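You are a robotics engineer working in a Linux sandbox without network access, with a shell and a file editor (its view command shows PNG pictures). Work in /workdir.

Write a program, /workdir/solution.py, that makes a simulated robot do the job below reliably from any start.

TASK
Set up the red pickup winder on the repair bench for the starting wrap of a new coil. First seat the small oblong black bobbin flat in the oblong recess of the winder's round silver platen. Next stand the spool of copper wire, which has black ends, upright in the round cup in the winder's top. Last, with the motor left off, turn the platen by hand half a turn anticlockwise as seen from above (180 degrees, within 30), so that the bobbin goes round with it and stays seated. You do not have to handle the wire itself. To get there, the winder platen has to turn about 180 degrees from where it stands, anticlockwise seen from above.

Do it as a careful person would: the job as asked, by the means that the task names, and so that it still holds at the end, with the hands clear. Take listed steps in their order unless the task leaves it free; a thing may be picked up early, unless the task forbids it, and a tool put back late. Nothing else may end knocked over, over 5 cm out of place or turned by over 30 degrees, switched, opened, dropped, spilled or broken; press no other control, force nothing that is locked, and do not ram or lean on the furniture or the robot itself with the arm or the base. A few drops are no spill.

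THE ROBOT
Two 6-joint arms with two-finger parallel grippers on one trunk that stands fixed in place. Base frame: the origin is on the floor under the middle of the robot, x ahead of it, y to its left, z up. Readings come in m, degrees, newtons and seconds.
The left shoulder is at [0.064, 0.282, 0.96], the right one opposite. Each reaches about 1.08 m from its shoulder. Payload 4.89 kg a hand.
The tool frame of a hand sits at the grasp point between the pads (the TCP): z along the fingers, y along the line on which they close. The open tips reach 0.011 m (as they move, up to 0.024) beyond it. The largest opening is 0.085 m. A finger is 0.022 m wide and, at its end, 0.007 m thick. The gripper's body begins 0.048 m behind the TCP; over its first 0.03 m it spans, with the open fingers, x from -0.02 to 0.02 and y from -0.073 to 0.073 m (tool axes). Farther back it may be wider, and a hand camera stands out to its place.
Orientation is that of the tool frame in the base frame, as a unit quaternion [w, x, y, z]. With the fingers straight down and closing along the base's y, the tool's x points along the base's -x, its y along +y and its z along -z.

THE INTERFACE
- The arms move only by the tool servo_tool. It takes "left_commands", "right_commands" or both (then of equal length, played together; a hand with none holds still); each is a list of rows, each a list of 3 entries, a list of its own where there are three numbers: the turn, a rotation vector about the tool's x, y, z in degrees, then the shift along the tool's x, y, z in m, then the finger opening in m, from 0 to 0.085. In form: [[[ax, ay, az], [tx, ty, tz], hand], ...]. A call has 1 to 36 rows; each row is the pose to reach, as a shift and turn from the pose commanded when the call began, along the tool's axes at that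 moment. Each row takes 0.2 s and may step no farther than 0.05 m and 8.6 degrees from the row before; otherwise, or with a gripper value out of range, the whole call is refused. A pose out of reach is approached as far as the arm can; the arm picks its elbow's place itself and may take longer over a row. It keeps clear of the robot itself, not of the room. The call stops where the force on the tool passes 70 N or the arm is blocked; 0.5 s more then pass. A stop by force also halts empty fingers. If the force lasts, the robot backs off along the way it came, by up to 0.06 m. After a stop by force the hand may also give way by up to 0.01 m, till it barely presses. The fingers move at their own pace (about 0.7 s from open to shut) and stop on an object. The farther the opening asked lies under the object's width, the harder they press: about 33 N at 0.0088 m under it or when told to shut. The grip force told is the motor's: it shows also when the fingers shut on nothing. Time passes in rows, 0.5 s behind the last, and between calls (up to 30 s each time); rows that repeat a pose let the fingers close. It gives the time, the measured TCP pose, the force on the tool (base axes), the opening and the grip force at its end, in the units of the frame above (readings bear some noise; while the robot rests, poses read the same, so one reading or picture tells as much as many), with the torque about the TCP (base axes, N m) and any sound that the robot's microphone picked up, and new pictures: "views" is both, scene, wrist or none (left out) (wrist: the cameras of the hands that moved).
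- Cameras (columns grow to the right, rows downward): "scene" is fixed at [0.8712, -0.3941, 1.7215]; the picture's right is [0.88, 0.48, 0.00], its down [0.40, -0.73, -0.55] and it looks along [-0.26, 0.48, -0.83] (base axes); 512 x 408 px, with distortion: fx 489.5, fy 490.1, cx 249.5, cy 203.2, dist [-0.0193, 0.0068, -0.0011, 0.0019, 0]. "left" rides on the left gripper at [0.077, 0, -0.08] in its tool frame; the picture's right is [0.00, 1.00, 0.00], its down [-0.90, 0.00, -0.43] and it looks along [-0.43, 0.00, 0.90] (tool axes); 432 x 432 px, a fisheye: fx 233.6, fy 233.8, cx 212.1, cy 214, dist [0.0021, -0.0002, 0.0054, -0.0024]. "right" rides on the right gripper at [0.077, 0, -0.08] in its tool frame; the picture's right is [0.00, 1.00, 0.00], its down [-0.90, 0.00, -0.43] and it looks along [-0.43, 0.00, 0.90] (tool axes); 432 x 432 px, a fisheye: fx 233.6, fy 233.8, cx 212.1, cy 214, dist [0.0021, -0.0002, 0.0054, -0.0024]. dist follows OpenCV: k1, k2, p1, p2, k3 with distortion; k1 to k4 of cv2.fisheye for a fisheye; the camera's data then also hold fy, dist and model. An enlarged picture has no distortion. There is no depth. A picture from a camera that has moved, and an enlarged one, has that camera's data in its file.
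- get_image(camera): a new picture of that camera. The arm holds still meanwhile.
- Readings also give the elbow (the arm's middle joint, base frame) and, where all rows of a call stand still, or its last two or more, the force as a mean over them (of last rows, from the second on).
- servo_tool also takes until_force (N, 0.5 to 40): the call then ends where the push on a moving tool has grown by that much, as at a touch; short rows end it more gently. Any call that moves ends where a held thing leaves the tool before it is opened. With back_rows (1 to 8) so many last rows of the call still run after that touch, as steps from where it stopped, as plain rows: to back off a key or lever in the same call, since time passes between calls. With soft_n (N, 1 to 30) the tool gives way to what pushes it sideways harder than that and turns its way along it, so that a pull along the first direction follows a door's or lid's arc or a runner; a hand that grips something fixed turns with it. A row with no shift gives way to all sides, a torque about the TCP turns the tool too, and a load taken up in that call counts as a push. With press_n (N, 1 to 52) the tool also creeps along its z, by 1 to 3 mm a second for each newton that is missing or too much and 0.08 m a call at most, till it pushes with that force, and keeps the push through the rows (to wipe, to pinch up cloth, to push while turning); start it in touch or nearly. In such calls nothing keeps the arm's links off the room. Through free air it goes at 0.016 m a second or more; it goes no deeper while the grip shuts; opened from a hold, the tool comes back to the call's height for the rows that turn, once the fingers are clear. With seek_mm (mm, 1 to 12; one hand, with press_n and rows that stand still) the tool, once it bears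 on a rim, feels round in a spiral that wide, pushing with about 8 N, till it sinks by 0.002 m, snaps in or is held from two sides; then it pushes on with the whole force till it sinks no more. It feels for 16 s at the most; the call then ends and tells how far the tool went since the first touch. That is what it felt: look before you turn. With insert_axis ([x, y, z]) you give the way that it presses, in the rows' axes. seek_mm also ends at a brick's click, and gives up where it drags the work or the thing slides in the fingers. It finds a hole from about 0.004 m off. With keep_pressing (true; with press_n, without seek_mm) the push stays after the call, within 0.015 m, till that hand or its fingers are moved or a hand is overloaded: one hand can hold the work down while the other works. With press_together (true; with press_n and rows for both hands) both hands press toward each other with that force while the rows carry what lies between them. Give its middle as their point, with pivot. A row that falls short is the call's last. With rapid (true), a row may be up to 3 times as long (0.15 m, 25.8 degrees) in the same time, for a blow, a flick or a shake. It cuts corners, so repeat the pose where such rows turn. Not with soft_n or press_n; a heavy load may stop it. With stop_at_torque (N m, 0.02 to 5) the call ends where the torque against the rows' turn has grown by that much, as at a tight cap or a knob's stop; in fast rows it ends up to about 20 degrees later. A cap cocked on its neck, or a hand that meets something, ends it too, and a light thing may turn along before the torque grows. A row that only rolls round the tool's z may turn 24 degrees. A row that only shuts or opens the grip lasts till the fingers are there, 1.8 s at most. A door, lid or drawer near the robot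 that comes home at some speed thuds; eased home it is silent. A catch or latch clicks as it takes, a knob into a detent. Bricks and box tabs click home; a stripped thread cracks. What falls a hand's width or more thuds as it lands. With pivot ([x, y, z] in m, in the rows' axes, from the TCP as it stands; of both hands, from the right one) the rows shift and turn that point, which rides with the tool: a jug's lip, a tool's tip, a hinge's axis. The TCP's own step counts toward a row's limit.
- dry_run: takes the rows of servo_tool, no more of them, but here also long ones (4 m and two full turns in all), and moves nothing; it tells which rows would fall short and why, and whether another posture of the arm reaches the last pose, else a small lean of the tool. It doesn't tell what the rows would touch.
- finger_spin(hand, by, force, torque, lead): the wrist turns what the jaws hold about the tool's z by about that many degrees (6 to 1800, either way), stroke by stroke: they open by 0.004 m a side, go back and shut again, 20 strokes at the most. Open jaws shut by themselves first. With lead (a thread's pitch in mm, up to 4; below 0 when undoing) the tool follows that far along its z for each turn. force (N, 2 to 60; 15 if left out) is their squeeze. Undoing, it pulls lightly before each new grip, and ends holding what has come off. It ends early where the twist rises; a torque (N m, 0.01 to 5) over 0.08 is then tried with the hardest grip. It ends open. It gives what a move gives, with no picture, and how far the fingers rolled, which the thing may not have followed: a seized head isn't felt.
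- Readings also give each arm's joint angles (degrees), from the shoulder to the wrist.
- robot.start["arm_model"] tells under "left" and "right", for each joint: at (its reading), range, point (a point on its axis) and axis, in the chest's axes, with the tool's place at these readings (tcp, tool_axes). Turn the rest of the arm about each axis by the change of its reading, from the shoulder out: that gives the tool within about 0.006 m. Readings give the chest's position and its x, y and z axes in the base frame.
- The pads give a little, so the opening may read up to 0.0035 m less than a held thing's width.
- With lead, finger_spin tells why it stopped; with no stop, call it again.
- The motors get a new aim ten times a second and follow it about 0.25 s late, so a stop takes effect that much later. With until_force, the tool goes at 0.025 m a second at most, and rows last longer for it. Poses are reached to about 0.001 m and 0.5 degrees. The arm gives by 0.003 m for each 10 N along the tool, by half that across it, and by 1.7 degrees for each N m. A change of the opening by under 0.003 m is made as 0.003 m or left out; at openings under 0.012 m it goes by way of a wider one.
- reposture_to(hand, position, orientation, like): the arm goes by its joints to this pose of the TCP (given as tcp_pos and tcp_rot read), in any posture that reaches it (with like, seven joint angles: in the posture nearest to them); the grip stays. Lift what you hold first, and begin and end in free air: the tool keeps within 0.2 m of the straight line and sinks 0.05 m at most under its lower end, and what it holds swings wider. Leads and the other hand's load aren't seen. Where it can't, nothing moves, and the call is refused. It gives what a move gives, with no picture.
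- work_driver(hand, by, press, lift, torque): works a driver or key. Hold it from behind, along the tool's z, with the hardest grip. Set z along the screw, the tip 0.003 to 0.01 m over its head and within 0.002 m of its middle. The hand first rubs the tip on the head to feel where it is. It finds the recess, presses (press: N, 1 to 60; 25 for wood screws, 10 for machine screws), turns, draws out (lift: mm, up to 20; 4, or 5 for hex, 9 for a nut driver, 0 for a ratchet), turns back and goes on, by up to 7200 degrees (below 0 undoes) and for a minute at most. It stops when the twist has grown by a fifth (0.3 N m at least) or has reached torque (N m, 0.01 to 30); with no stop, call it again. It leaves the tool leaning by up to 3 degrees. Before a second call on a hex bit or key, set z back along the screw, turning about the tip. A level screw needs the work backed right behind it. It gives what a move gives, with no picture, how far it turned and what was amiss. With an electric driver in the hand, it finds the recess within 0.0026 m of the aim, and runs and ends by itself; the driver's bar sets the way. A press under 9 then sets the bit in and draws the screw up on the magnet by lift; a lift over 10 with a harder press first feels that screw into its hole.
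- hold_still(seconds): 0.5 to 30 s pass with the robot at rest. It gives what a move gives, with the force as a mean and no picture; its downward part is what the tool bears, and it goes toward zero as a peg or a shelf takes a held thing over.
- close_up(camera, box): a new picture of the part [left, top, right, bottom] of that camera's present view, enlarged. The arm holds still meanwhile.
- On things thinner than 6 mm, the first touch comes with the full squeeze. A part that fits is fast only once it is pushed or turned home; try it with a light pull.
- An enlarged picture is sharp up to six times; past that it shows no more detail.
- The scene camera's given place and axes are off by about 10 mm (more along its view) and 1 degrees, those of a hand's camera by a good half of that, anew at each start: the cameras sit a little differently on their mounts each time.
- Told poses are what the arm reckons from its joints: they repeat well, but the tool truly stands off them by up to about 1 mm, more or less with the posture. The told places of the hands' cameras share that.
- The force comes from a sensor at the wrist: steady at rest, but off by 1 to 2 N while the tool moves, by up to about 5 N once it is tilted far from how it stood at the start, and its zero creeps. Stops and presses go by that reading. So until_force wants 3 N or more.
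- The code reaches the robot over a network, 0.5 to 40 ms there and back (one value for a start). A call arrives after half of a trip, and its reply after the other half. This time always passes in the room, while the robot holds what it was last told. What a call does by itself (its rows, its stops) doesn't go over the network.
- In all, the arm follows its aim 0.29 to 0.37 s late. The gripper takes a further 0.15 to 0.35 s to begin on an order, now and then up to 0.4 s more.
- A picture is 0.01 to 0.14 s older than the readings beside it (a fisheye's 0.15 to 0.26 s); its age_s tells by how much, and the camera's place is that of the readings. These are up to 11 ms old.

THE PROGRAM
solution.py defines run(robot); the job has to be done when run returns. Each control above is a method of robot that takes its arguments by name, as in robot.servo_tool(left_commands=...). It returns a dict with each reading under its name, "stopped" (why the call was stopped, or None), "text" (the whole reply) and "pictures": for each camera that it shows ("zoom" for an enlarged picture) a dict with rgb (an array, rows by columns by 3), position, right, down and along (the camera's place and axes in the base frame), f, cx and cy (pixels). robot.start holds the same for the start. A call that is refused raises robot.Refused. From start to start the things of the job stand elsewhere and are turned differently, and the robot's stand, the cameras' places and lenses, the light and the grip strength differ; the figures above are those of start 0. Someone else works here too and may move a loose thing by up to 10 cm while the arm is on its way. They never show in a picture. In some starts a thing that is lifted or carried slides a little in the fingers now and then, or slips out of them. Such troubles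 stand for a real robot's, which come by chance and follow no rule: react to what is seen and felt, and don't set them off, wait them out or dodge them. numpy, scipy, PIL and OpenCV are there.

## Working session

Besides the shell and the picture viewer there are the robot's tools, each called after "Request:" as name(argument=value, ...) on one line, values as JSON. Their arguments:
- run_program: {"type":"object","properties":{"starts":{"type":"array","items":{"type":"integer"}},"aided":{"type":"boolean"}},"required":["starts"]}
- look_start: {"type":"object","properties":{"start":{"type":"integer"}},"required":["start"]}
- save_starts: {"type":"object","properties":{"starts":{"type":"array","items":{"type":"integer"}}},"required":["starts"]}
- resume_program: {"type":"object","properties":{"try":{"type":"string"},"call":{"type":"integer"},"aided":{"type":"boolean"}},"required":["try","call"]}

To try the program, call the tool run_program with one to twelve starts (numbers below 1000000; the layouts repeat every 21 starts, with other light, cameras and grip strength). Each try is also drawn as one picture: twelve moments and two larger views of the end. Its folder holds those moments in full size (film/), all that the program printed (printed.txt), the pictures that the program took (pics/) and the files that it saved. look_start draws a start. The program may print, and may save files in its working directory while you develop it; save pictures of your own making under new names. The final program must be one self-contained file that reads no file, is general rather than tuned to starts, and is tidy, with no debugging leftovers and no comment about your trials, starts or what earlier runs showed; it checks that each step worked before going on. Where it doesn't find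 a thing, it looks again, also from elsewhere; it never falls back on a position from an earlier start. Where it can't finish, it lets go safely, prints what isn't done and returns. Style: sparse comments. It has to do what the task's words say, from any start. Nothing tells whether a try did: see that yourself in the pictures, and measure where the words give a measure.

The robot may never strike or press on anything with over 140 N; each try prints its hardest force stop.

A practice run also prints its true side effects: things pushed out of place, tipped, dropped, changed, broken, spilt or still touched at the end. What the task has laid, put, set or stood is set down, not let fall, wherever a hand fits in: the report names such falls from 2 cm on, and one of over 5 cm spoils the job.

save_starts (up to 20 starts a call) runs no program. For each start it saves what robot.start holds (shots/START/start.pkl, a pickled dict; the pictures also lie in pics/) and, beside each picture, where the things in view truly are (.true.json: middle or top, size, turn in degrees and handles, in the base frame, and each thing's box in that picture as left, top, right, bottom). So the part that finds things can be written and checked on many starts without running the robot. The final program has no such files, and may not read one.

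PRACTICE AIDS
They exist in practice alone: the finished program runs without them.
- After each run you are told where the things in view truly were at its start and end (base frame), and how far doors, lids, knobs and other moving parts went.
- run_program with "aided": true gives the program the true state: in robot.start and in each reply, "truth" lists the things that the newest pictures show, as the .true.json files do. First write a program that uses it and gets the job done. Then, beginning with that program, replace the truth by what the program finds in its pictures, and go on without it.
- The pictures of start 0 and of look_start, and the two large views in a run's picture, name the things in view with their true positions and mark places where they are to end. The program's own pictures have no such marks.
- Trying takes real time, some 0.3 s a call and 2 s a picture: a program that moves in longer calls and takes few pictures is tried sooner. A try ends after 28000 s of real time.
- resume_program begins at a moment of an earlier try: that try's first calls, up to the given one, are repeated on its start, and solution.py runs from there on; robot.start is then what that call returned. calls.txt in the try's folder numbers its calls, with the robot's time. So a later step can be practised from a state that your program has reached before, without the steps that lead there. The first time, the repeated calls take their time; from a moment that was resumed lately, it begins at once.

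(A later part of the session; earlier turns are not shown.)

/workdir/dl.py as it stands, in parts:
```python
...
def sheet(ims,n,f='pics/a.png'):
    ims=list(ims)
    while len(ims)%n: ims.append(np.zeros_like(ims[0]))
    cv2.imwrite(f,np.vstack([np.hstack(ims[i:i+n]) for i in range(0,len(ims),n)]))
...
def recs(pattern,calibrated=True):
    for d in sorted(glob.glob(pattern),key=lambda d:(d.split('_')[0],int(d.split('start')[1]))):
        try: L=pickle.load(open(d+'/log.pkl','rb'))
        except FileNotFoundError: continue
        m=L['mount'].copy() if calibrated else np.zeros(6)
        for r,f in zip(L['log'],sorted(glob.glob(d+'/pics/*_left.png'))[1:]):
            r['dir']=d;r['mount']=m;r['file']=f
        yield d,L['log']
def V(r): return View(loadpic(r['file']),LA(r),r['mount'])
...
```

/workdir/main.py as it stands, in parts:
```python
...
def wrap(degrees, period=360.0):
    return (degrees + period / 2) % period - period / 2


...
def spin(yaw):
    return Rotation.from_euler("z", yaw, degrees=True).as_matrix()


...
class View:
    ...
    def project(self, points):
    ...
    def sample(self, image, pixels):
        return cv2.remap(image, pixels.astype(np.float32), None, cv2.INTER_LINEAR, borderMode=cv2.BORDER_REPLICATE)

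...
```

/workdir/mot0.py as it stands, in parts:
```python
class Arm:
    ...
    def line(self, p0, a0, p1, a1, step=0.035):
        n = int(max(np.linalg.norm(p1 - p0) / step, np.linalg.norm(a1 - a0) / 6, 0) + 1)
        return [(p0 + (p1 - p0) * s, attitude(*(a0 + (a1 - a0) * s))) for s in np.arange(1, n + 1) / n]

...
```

```bash
cd /workdir && cat gather.py dl.py && ls runs | tail -40
```

```text
import pickle, json, time
LOG = []
class Spy:
    def __init__(s, robot):
        s.r, s.start, s.Refused, s.n, s.truth = robot, robot.start, robot.Refused, 0, {}
        s.note(robot.start)
    def note(s, reply):
        s.last = reply
        for t in reply.get('truth', []): s.truth[t['name']] = t
    def __getattr__(s, name):
        def call(**k):
            s.n += 1
            reply = getattr(s.r, name)(**k); s.note(reply)
            if reply.get('stopped'): print('  [%d] stop: %s' % (s.n, reply['stopped'][:110]))
            if 'hear' in reply['text'] or 'sound' in reply['text']: print('  [%d] text: %s' % (s.n, [l for l in reply['text'].split('\n') if 'hear' in l or 'sound' in l]))
            return reply
        return call

def run(robot):
    import sys; sys.stdout = open('out.txt', 'w', buffering=1)
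    np.set_printoptions(precision=4, suppress=True, linewidth=200)
    robot = Spy(robot)
    arm, right, plan = Arm(robot, 'left'), Arm(robot, 'right'), Planner(robot.start)
    mount = np.zeros(6)
    T = robot.truth
    def look(tag, scene=False):
        reply = robot.get_image(camera='left')
        LOG.append(dict(n=robot.n, tag=tag, pose=arm.pose, axes=arm.axes, opening=arm.opening, truth={k: T[k] for k in T if 'bobbin' in k or 'spool' in k or 'platen' in k}))
        return View(reply['pictures']['left'], arm, mount)
    def travel(goal, load=None):
        way = plan.route(arm.pose, goal, max(arm.opening, arm.grip), load)
        if way is None: raise Trouble('no way %s %s' % (arm.pose, goal))
        return arm.follow(way, 0.035 if load is None else 0.025)
    def sight(target, yaw, lean, d):
        for back in np.arange(0, 0.3, 0.02):
            g = pose_at(target - [back, 0, 0], yaw, lean, CAMERA + d * CAMERA_SIGHT)
            if plan.clearance(g[None], OPEN)[0] > 0.03: return g
    def get(name):
        t = T[name]; return np.array(t['centre']), t['yaw']
    def rel(name, tag):
        c, y = get(name); t = T[name]
        print('   ', tag, name, 'rel', ((c - arm.pose[:3]) @ spin(arm.pose[3]) * 1000).round(1), 'dyaw', round(wrap(y - arm.pose[3], 180), 1), 'tilt', t['tilt'], 'open', arm.opening, 'c', c)
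    def spheres(name):
        c, y = get(name)
        if 'bobbin' in name: return np.array([[*(c + spin(y) @ [k, 0, 0]), 0.014] for k in (-0.03, -0.01, 0.01, 0.03)])
        return np.array([[*(c + [0, 0, k]), 0.032] for k in (-0.01, 0.01)])
    B, S = 'pickup bobbin', 'copper wire spool'
    try:
        right.move(np.array([0.36, -0.46, 1.25, 180, 0]))
        travel(np.array([0.50, 0.05, 1.19, 180, 0])); views = [look('survey0')]
        travel(np.array([0.60, 0.05, 1.15, 180, -15])); views.append(look('survey1'))
        P = np.array(T['winder platen recess']['top']); C = P * [1, 1, 0] + CUP_OFFSET + [0, 0, CUP_FLOOR]
        plan.winder = P, 0.0
        plan.loose = {B: spheres(B), S: spheres(S)}
        G = P + [-0.13, -0.02, -0.02]
        for yaw, lean, d in ((120, 10, 0.27), (180, 15, 0.27), (225, 25, 0.27), (270, 35, 0.27), (310, 50, 0.27)):
            travel(sight(G, yaw, lean, d)); views.append(look('calib'))
        travel(pose_at(C + [0, 0, 0.08], 315, 50)); views.append(look('cup'))
        travel(pose_at(P + [0, 0, 0.04], 270, 55, PAD_CORNER)); views.append(look('platen'))
        mount[:], n = calibrate(views, G * [1, 1, 0] + [0, 0, 0.86]); print('mount', mount, n)
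        for name, target, yawp, opening, tool, up, half in ((B, P, 270, 0.055, PAD_CORNER, 0.003, 0.009), (S, C, 315, 0.085, (0, 0, 0), 0.019, 0.027)):
            arm.set_grip(opening)
            for attempt in range(3):
                travel(np.array([0.50, 0.05, 1.15, 200, 0])); look('find')
                plan.loose = {B: spheres(B), S: spheres(S)}
                for again in range(6):
                    c, y = get(name)
                    yaws = [y, y + 180] if name == B else range(0, 360, 15)
                    lean = 55 if name == B else 50
                    cand = np.array([pose_at(c + up * UP, a, lean, tool) for a in yaws])
                    own = plan.loose.pop(name)
                    gap = np.min([plan.clearance(raised(cand, h), opening, fingers=False) for h in (0, 0.04, 0.08)], 0)
                    plan.loose[name] = spheres(name)
                    order = np.argsort(-np.minimum(gap, 0.02) * 1e4 + np.abs(np.array([plan.unwound(k)[3] for k in cand]) - yawp))
                    g = cand[order[0]]; print(name, 'grasp', g, gap[order[0]])
                    if gap[order[0]] < 0: raise Trouble('no grasp')
                    travel(raised(g, 0.07 if name == B else 0.09)); look('hover ' + name)
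                    if np.linalg.norm(get(name)[0] - c) > 0.003: print('MOVED at hover', get(name)[0] - c); continue
                    arm.move(raised(g, 0.018 if name == B else 0.042), step=0.012, until_force=4); look('low ' + name)
                    if np.linalg.norm(get(name)[0] - c) > 0.003: print('MOVED at low', get(name)[0] - c); arm.move(raised(arm.pose, 0.05)); continue
                    arm.move(g, step=0.005, until_force=4); look('around ' + name)
                    if np.linalg.norm(get(name)[0] - c) > 0.003: print('MOVED at grasp', get(name)[0] - c); arm.move(raised(arm.pose, 0.08)); continue
                    break
                arm.set_grip(0.0); look('shut ' + name); rel(name, 'shut')
                del plan.loose[name]
                load = spheres(name); load[:, :3] = (load[:, :3] - arm.pose[:3]) @ arm.axes
                stop = arm.move(raised(arm.pose, 0.022), step=0.008); look('lifted ' + name); rel(name, 'lifted')
                hover = pose_at(target + (half + up + (0.03 if name == B else 0.035)) * UP, yawp, lean, tool)
                if not stop:
                    stop = travel(hover, load); look('carried ' + name); rel(name, 'carried')
                if stop or arm.opening < 0.008:
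                    print('LOST', robot.last['text'][:300]); robot.get_image(camera='scene'); arm.set_grip(opening); look('lost ' + name); rel(name, 'lost')
                    if T[name]['tilt'] > 5 or abs(get(name)[0][2] - 0.82 - half) > 0.003: raise Trouble('fell badly')
                    continue
                for k, h in enumerate((0.013 if name == B else 0.02,) * 2):
                    c, y = get(name)
                    arm.move(arm.pose + np.r_[target + (half + h) * UP - c, wrap(yawp - y, 180) if name == B else 0, 0], step=0.008); look('over ' + name); rel(name, 'over')
                arm.move(raised(arm.pose, -h - 0.005), step=0.001, until_force=3); look('down ' + name); rel(name, 'down')
                arm.set_grip(0.035 if name == B else 0.07); arm.move(raised(arm.pose, 0.05), step=0.01)
                arm.set_grip(OPEN); look('placed ' + name); rel(name, 'placed')
                break
        plan.loose = {S: spheres(S)}
        for stroke in range(2):
            arm.set_grip(0.0)
            arc = [pose_at(P + spin(a) @ [0.044, 0, 0], 305, 35, PAD_CORNER) for a in np.linspace(135, 227, 20)]
            travel(raised(arc[0], 0.04))
            arm.move(raised(arc[0], 0.008), step=0.01); arm.move(raised(arc[0], -0.006), step=0.001, until_force=4)
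            dz = arm.pose[2] - arc[0][2] - 0.001; print('touch', dz)
            arm.play([raised(k, dz) for k in arc]); arm.move(raised(arm.pose, 0.04), step=0.01); arm.set_grip(OPEN)
            travel(pose_at(P + [0, 0, 0.04], 270, 55, PAD_CORNER)); look('turned'); print('platen', T['winder platen'].get('now'))
        travel(np.array([0.55, 0.2, 1.12, 270, 30]))
    except Trouble as e:
        print('TROUBLE', e)
    finally:
        pickle.dump(dict(log=LOG, mount=mount), open('log.pkl', 'wb'))
from main import *
from lib0 import loadpic
np.set_printoptions(precision=4,suppress=True,linewidth=200)
CA=np.array([[0,-0.9032,-0.4293],[1,0,0],[0,-0.4293,0.9032]])
class FakeArm:
    def __init__(s,p,opening):
        F=np.stack([p['right'],p['down'],p['along']],1);s.axes=F@CA.T;s.pose=np.r_[p['position']-s.axes@CAMERA,0,0];s.opening=opening
def view(f,mount,opening=0.085):
    p=loadpic(f);return View(p,FakeArm(p,opening),mount)
def show(v,shapes,s=1.5,col=(0,255,0)):
    im=cv2.resize(v.picture['rgb'][:,:,::-1],None,fx=s,fy=s,interpolation=cv2.INTER_CUBIC)
    for X in shapes:
        uv=np.float32((v.project(X)+0.5)*s-0.5);h=cv2.convexHull(uv)
        cv2.polylines(im,[np.int32(np.round(h*16))],True,col,1,cv2.LINE_AA,4)
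    return im
def sheet(ims,n,f='pics/a.png'):
    ims=list(ims)
    while len(ims)%n: ims.append(np.zeros_like(ims[0]))
    cv2.imwrite(f,np.vstack([np.hstack(ims[i:i+n]) for i in range(0,len(ims),n)]))
import pickle,glob
B,S='pickup bobbin','copper wire spool'
class LA:
    def __init__(s,r): s.pose,s.axes,s.opening=r['pose'],r['axes'],r['opening']
def recs(pattern,calibrated=True):
    for d in sorted(glob.glob(pattern),key=lambda d:(d.split('_')[0],int(d.split('start')[1]))):
        try: L=pickle.load(open(d+'/log.pkl','rb'))
        except FileNotFoundError: continue
        m=L['mount'].copy() if calibrated else np.zeros(6)
        for r,f in zip(L['log'],sorted(glob.glob(d+'/pics/*_left.png'))[1:]):
            r['dir']=d;r['mount']=m;r['file']=f
        yield d,L['log']
def V(r): return View(loadpic(r['file']),LA(r),r['mount'])
def tP(log): 
    for r in log[::-1]:
        if 'winder platen recess' in r['truth']: return np.array(r['truth']['winder platen recess']['top'])
003_start0
004_start0
005_start3
006_start3
007_start0
008_start0
009_start1
009_start2
010_start1
010_start2
011_start10
011_start11
011_start12
011_start13
011_start14
011_start3
011_start4
011_start5
011_start6
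011_start7
011_start8
011_start9
```

View /workdir/start0/pics/000_scene.png

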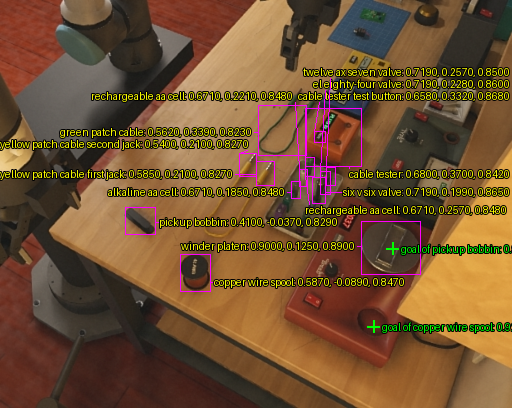

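```bash
cd /workdir && cat t2.py t3.py lib0.py mont.py; cat runs/011_start14/out.txt; cat runs/011_start4/out.txt; cat shots/0/pics/*scene.true.json | head -c 6000
```

```text
from dl import *
import sys
def ortho(v,c,half=0.07,cell=0.00033):
    rgb,seen,pts=v.plan(c,half,cell);im=np.uint8(np.clip(rgb*1.3,0,255))[:,:,::-1].copy();return im,pts[0,0],cell
def circ(im,o,cell,c,r,col): cv2.circle(im,tuple(np.int32((c[:2]-o[:2])/cell*16)),int(r/cell*16),col,1,cv2.LINE_AA,4)
A=[];Bm=[]
for d,log in recs('runs/01[01]_*'):
    P=tP(log);C=P*[1,1,0]+CUP_OFFSET+[0,0,0.88]
    v=V([r for r in log if r['tag']=='platen'][0])
    out=[]
    for f in (redness,lambda c:-c[...,1],lambda c:c[...,0]-1.6*c[...,1]):
        x,q=fit_outline([v],f,lambda x:ring(x[2],0.892)+[x[0],x[1],0],[*P[:2],0.055],[0.01]*3,(0.006,0.003,0.0015),least=6)
        out+=[((x-[*P[:2],0])*1000).round(1),round(q,2)]
    im,o,cell=ortho(v,P);circ(im,o,cell,x,x[2]+0.002,(0,255,0));A.append(im)
    v=V([r for r in log if r['tag']=='cup'][0])
    x,q=fit_outline([v],paleness,lambda x:ring(x[2],0.88)+[x[0],x[1],0],[*C[:2],0.029],[0.01]*3,(0.006,0.003,0.0015),least=3)
    im,o,cell=ortho(v,C);circ(im,o,cell,x,x[2]+0.002,(0,255,0));Bm.append(im)
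    print(d[-7:],(log[0]['mount']*[1e3,1e3,1e3,57,57,57]).round(1),*out,'cup',((x-[*C[:2],0])*1000).round(1),round(q,2))
sheet(A[:8]+Bm[:8],4)
from dl import *
A=[]
for d,log in recs('runs/01[01]_*'):
    if d[-6:] not in ('start1','start3','start4','start8'): continue
    for tag in ('low '+B,'lifted '+B,'carried '+B,'over '+B,'down '+B,'placed '+B,'turned'):
        r=[r for r in log if r['tag']==tag][-1];v=V(r)
        im=cv2.resize(v.picture['rgb'][190:400,146:286,::-1],None,fx=2,fy=2,interpolation=cv2.INTER_CUBIC)
        A.append(np.uint8(255*(im/255)**0.75))
sheet(A,7)
import pickle, json, numpy as np, cv2
def load(s):
    return pickle.load(open(f'shots/{s}/start.pkl','rb'))
def truth(s):
    T={}
    for c in ('left','right','scene'):
        for t in json.load(open(f'shots/{s}/pics/000_{c}.true.json'))['things']:
            T[t['name']]=t
    return T
def ray(p,uv):
    uv=np.array(uv,float).reshape(-1,1,2)
    K=np.array([[p['f'],0,p['cx']],[0,p.get('fy',p['f']),p['cy']],[0,0,1]])
    m=p.get('model')
    if m=='fisheye': n=cv2.fisheye.undistortPoints(uv,K,np.array(p['dist'],float))
    elif m: n=cv2.undistortPoints(uv,K,np.array(p['dist'],float))
    else: n=cv2.undistortPoints(uv,K,None)
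    n=n.reshape(-1,2)
    d=n[:,:1]*np.array(p['right'])+n[:,1:]*np.array(p['down'])+np.array(p['along'])
    return d/np.linalg.norm(d,axis=1,keepdims=True)
def tri(os,ds):
    A=np.zeros((3,3));b=np.zeros(3)
    for o,d in zip(os,ds):
        M=np.eye(3)-np.outer(d,d);A+=M;b+=M@o
    x=np.linalg.solve(A,b)
    return x,[np.linalg.norm(np.cross(x-o,d)) for o,d in zip(os,ds)]
def plane(p,uv,z):
    d=ray(p,uv);o=np.array(p['position'])
    return o+d*((z-o[2])/d[:,2:3])
def loadpic(f):
    p=json.load(open(f.replace('.png','.json')))
    p['rgb']=cv2.imread(f)[:,:,::-1].copy()
    for k in ('position','right','down','along'): p[k]=np.array(p[k])
    return p
import sys,cv2,numpy as np,os
out=sys.argv[1];n=int(sys.argv[2]);h=int(sys.argv[3]);fs=sys.argv[4:]
ims=[]
for f in fs:
    i=cv2.imread(f);s=h/max(i.shape[:2]);i=cv2.resize(i,None,fx=s,fy=s,interpolation=cv2.INTER_CUBIC if s>1 else cv2.INTER_AREA)
    c=np.zeros((h,h,3),np.uint8);c[:i.shape[0],:i.shape[1]]=i[:h,:h]
    lab=f.replace('runs/','').replace('/pics','').replace('.png','').replace('start','s')
    cv2.putText(c,lab[-34:],(3,14),0,0.45,(0,255,255),1);ims.append(c)
while len(ims)%n: ims.append(np.zeros((h,h,3),np.uint8))
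cv2.imwrite(out,np.vstack([np.hstack(ims[i:i+n]) for i in range(0,len(ims),n)]))
mount [-0.0041 -0.0039  0.0062  0.0005 -0.0056  0.0017] 699
pickup bobbin grasp [   0.3775    0.0298    0.8548 -159.       55.    ] 0.03423425095141666
    shut pickup bobbin rel [ 13.6   0.5 -26. ] dyaw -0.1 tilt 0 open 0.0161 c [0.365 0.025 0.829]
    lifted pickup bobbin rel [ 13.7   0.4 -25.9] dyaw -0.2 tilt 0 open 0.0161 c [0.365 0.025 0.851]
    carried pickup bobbin rel [ 13.2   0.3 -27.1] dyaw 0.1 tilt 1 open 0.0161 c [0.9   0.073 0.933]
    over pickup bobbin rel [ 13.3   0.6 -27.9] dyaw 0.1 tilt 1 open 0.0161 c [0.9   0.075 0.914]
    over pickup bobbin rel [ 13.3   0.7 -27.9] dyaw 0.1 tilt 1 open 0.0161 c [0.9   0.075 0.915]
  [39] stop: stopped in row 17 (left hand): the force on the tool changed by as much as was asked; the commanded pose now l
    down pickup bobbin rel [ 13.3   0.3 -27.9] dyaw 0.2 tilt 0 open 0.0161 c [0.9   0.075 0.902]
    placed pickup bobbin rel [ 13.4   0.5 -77.9] dyaw 0.1 tilt 0 open 0.0848 c [0.9   0.075 0.902]
copper wire spool grasp [  0.525  -0.097   0.866 300.     50.   ] 0.040871476323452026
    shut copper wire spool rel [  0.4   0.3 -19.1] dyaw -83.5 tilt 0 open 0.0532 c [ 0.526 -0.097  0.847]
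    lifted copper wire spool rel [  0.3   0.3 -18.5] dyaw -83.6 tilt 0 open 0.0532 c [ 0.526 -0.097  0.869]
  [58] stop: stopped in row 14 (left hand): the held thing left the tool; the commanded pose is now the measured one
    carried copper wire spool rel [  15.3  -21.4 -117.3] dyaw -78.4 tilt 0 open 0.0067 c [ 0.809 -0.185  0.847]
LOST taken
    lost copper wire spool rel [  15.4  -21.4 -117.2] dyaw -78.4 tilt 0 open 0.0852 c [ 0.809 -0.185  0.847]
copper wire spool grasp [  0.809  -0.185   0.866 300.     50.   ] -0.011598354353730033
TROUBLE no grasp
mount [-0.004   0.0053 -0.0099 -0.0077 -0.0027  0.0127] 592
pickup bobbin grasp [  0.3546   0.0819   0.8548 115.      55.    ] 0.03423425095141666
    shut pickup bobbin rel [ 13.2  -0.2 -25.8] dyaw 0.0 tilt 0 open 0.0159 c [0.349 0.094 0.829]
    lifted pickup bobbin rel [ 13.2  -0.2 -25.7] dyaw 0.0 tilt 0 open 0.0159 c [0.349 0.094 0.851]
    carried pickup bobbin rel [ 12.1  -0.2 -28.6] dyaw -0.1 tilt 1 open 0.0159 c [0.9   0.076 0.932]
    over pickup bobbin rel [ 12.3   0.3 -29.3] dyaw -0.0 tilt 1 open 0.0159 c [0.9   0.075 0.914]
    over pickup bobbin rel [ 12.3   0.2 -29.2] dyaw -0.0 tilt 1 open 0.0159 c [0.9   0.075 0.915]
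  [39] stop: stopped in row 17 (left hand): the force on the tool changed by as much as was asked; the commanded pose now l
    down pickup bobbin rel [ 12.   -0.2 -29.2] dyaw -0.0 tilt 1 open 0.0159 c [0.9   0.075 0.902]
    placed pickup bobbin rel [ 12.2  -0.3 -79.5] dyaw -0.1 tilt 0 open 0.0847 c [0.9   0.075 0.902]
copper wire spool grasp [ 0.712 -0.046  0.866 45.    50.   ] 0.02991378455127118
    shut copper wire spool rel [  0.1   0.3 -19. ] dyaw -49.0 tilt 0 open 0.0533 c [ 0.712 -0.046  0.847]
    lifted copper wire spool rel [ -0.2  -0.1 -18.6] dyaw -49.0 tilt 0 open 0.0533 c [ 0.712 -0.046  0.869]
  [58] stop: stopped in row 8 (left hand): the held thing left the tool; the commanded pose is now the measured one
    carried copper wire spool rel [ -7.  -66.7 -70.1] dyaw -61.9 tilt 0 open 0.0 c [ 0.666 -0.023  0.847]
LOST taken
    lost copper wire spool rel [ -6.7 -66.7 -70.3] dyaw -61.8 tilt 0 open 0.0851 c [ 0.666 -0.023  0.847]
copper wire spool grasp [ 0.666 -0.023  0.866 90.    50.   ] 0.02435800562539768
    shut copper wire spool rel [  0.7  -0.6 -19.5] dyaw -76.1 tilt 0 open 0.0533 c [ 0.667 -0.023  0.847]
    lifted copper wire spool rel [  0.4  -0.5 -19.2] dyaw -76.1 tilt 0 open 0.0533 c [ 0.667 -0.023  0.869]
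    carried copper wire spool rel [  0.4   0.4 -23.2] dyaw -79.9 tilt 1 open 0.0529 c [ 0.925 -0.076  0.924]
    over copper wire spool rel [  0.6   0.8 -23. ] dyaw -79.9 tilt 0 open 0.0529 c [ 0.926 -0.075  0.912]
    over copper wire spool rel [  0.8   0.6 -23.5] dyaw -79.9 tilt 0 open 0.0529 c [ 0.925 -0.075  0.911]
  [82] stop: stopped in row 24 (left hand): the force on the tool changed by as much as was asked; the commanded pose now l
    down copper wire spool rel [  0.2   0.2 -23.2] dyaw -79.9 tilt 0 open 0.0529 c [ 0.924 -0.075  0.892]
    placed copper wire spool rel [  0.7   0.1 -73.2] dyaw -80.0 tilt 0 open 0.0851 c [ 0.924 -0.075  0.892]
  [91] stop: stopped in row 13 (left hand): the force on the tool changed by as much as was asked; the commanded pose now l
touch -0.0007689898627972749
platen 89.3
  [100] stop: stopped in row 13 (left hand): the force on the tool changed by as much as was asked; the commanded pose now l
touch -0.0007689898627972749
platen 180.3
{"time_s": 0.0, "things": [{"name": "pickup bobbin", "centre": [0.41, -0.037, 0.829], "size": [0.08, 0.022, 0.018], "yaw": -11.0, "tilt": 0, "foot_top_z": [0.82, 0.838], "box": [125, 207, 155, 234]}, {"name": "winder platen recess", "top": [0.9, 0.125, 0.893], "size": [0.083, 0.025], "yaw": -90.0}, {"name": "copper wire spool", "centre": [0.587, -0.089, 0.847], "size": [0.054, 0.054, 0.054], "yaw": -65.0, "tilt": 0, "foot_top_z": [0.82, 0.874], "box": [180, 254, 210, 291]}, {"name": "winder spool cup", "top": [0.925, -0.025, 0.865], "size": [0.058, 0.058], "yaw": -90.0}, {"name": "winder platen", "centre": [0.9, 0.125, 0.89], "moves": "turns", "axis": [0.0, 0.0, 1.0], "pivot": [0.9, 0.125, 0.89], "now": -0.0, "shut_open": [0.0, 360.0], "box": [361, 221, 420, 274]}, {"name": "cable tester test button",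 "centre": [0.658, 0.332, 0.868], "handles": [[0.658, 0.332, 0.871]], "moves": "slides", "axis": [0.0, 0.0, -1.0], "now": -0.0, "shut_open": [0.0, 0.002], "box": [314, 131, 325, 142]}, {"name": "rechargeable aa cell", "centre": [0.671, 0.257, 0.848], "size": [0.014, 0.014, 0.049], "yaw": -90.0, "tilt": 0, "foot_top_z": [0.824, 0.873], "box": [305, 157, 314, 176]}, {"name": "rechargeable aa cell", "centre": [0.671, 0.221, 0.848], "size": [0.014, 0.014, 0.049], "yaw": -90.0, "tilt": 0, "foot_top_z": [0.824, 0.873], "box": [299, 169, 307, 186]}, {"name": "cable tester", "centre": [0.68, 0.37, 0.842], "size": [0.12, 0.09, 0.045], "yaw": -90.0, "tilt": 0, "foot_top_z": [0.82, 0.865], "box": [305, 108, 361, 166]}, {"name": "el eighty-four valve", "centre": [0.719, 0.228, 0.86], "size": [0.021, 0.021, 0.072], "yaw": -90.0, "tilt": 0, "foot_top_z": [0.824, 0.896], "box": [320, 171, 330, 194]}, {"name": "green patch cable", "centre": [0.562, 0.339, 0.823], "corners": [[0.585, 0.425, 0.827], [0.54, 0.425, 0.827], [0.534, 0.275, 0.823], [0.582, 0.276, 0.823]], "top_z": 0.827, "box": [258, 105, 306, 155]}, {"name": "twelve ax seven valve", "centre": [0.719, 0.257, 0.85], "size": [0.021, 0.021, 0.052], "yaw": -90.0, "tilt": 0, "foot_top_z": [0.824, 0.876], "box": [326, 167, 335, 185]}, {"name": "six v six valve", "centre": [0.719, 0.199, 0.865], "size": [0.021, 0.021, 0.082], "yaw": -90.0, "tilt": 0, "foot_top_z": [0.824, 0.906], "box": [312, 177, 325, 203]}, {"name": "alkaline aa cell", "centre": [0.671, 0.185, 0.848], "size": [0.014, 0.014, 0.049], "yaw": -90.0, "tilt": 0, "foot_top_z": [0.824, 0.873], "box": [291, 181, 300, 198]}, {"name": "yellow patch cable first jack", "centre": [0.585, 0.21, 0.827], "size": [0.014, 0.014, 0.07], "yaw": -1.0, "tilt": 90, "foot_top_z": [0.82, 0.834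], "box": [256, 161, 274, 185]}, {"name": "yellow patch cable second jack", "centre": [0.54, 0.21, 0.827], "size": [0.014, 0.014, 0.07], "yaw": -1.0, "tilt": 90, "foot_top_z": [0.82, 0.834], "box": [239, 153, 256, 176]}]}
```

```bash
cd /workdir && cat > t4.py <<'E'
from dl import *
A=[]
for d,log in recs('runs/01[01]_*'):
    r=[r for r in log if r['tag']=='survey0'][0];v=V(r)
    im=v.picture['rgb'][:,:,::-1].copy();cv2.putText(im,d[-7:],(3,14),0,0.5,(0,255,255),1);A.append(im)
sheet(A[:12],4)
E
python t4.py
```

```text
(no output)
```

View /workdir/pics/a.png

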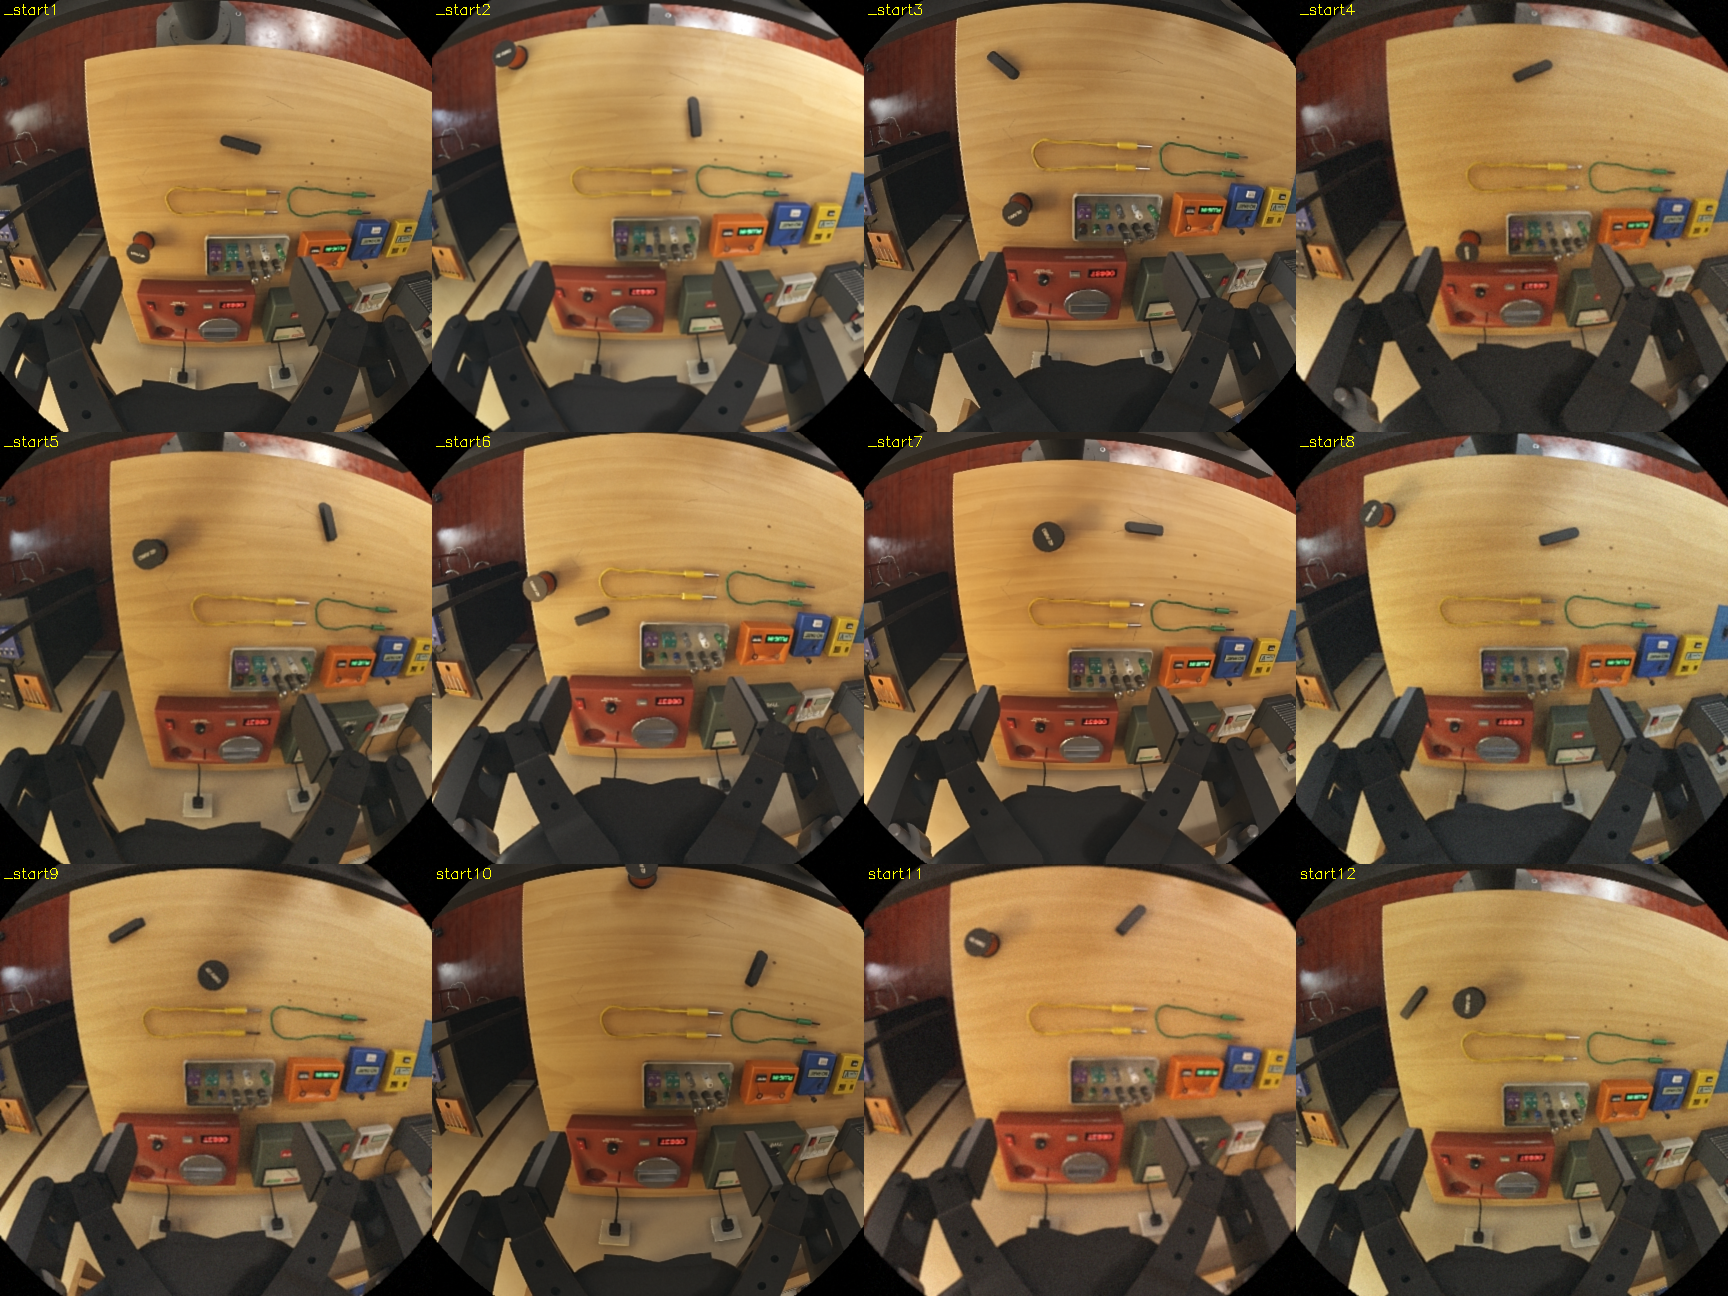

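```bash
cd /workdir && cat > t4.py <<'E'
from dl import *
A=[]
for d,log in recs('runs/01[01]_*'):
    if d[-6:] not in ('start1','start4','start7','start8'): continue
    for tag in ('hover '+S,'low '+S,'shut '+S,'carried '+S,'over '+S,'placed '+S):
        r=[r for r in log if r['tag']==tag][-1];v=V(r)
        im=cv2.resize(v.picture['rgb'][100:432,66:366,::-1],None,fx=1,fy=1,interpolation=cv2.INTER_CUBIC)
        A.append(np.uint8(255*(im/255)**0.75))
sheet(A,6)
E
python t4.py
```

```text
(no output)
```

View /workdir/pics/a.png

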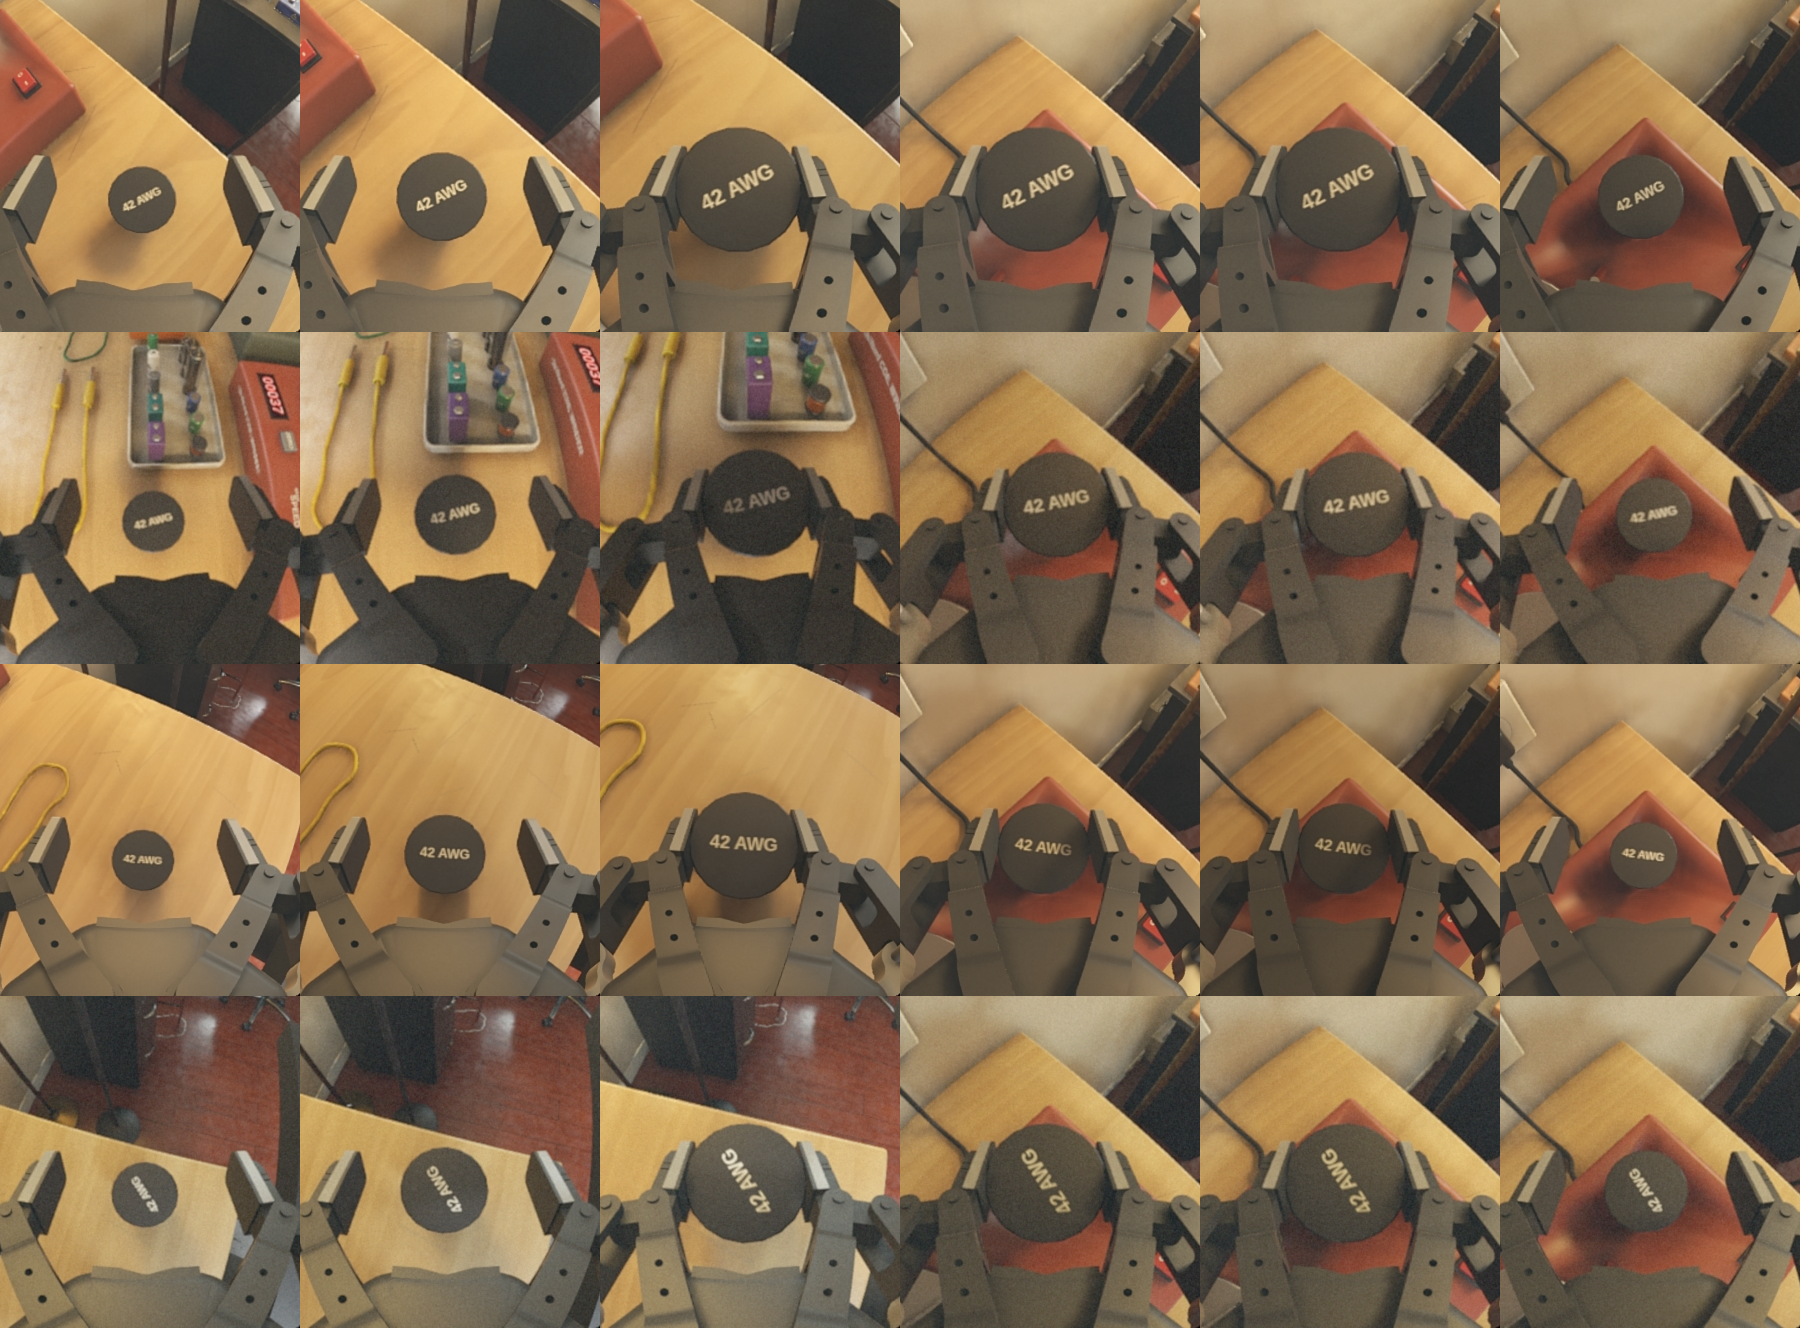

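```bash
cd /workdir && cat > t4.py <<'E'
from dl import *
A=[]
for d,log in recs('runs/01[01]_*'):
    if d[-6:] not in ('start1','start3','start8'): continue
    for tag in ('hover '+B,'low '+B,'around '+B,'lifted '+B,'placed '+B,'turned'):
        r=[r for r in log if r['tag']==tag][-1];v=V(r)
        t=r['truth'][B];c=np.array(t['centre'])+[0,0,0.009]
        g=np.stack(np.meshgrid(np.arange(-0.03,0.03,0.00022),np.arange(0.052,-0.052,-0.00022)),-1)
        yaw=r['pose'][3]+wrap(t['yaw']-r['pose'][3],180)
        pts=c+np.concatenate([g[...,1:2],-g[...,:1],0*g[...,:1]],-1)@spin(yaw).T
        im=v.sample(v.rgb,v.project(pts))[:,:,::-1]
        im=np.uint8(255*np.clip(im/160,0,1)**0.7).copy()
        for k in (-0.04,0.04): 
            y=int((0.052-k)/0.00022);cv2.line(im,(0,y),(40,y),(0,255,0),1)
        for k in (-0.011,0.011): 
            x=int((0.03+k)/0.00022);cv2.line(im,(x,0),(x,30),(0,255,0),1)
        cv2.putText(im,'%d'%wrap(t['yaw']-r['pose'][3]),(3,14),0,0.5,(0,255,255),1)
        A.append(im)
sheet(A,6)
E
python t4.py
```

```text
(no output)
```

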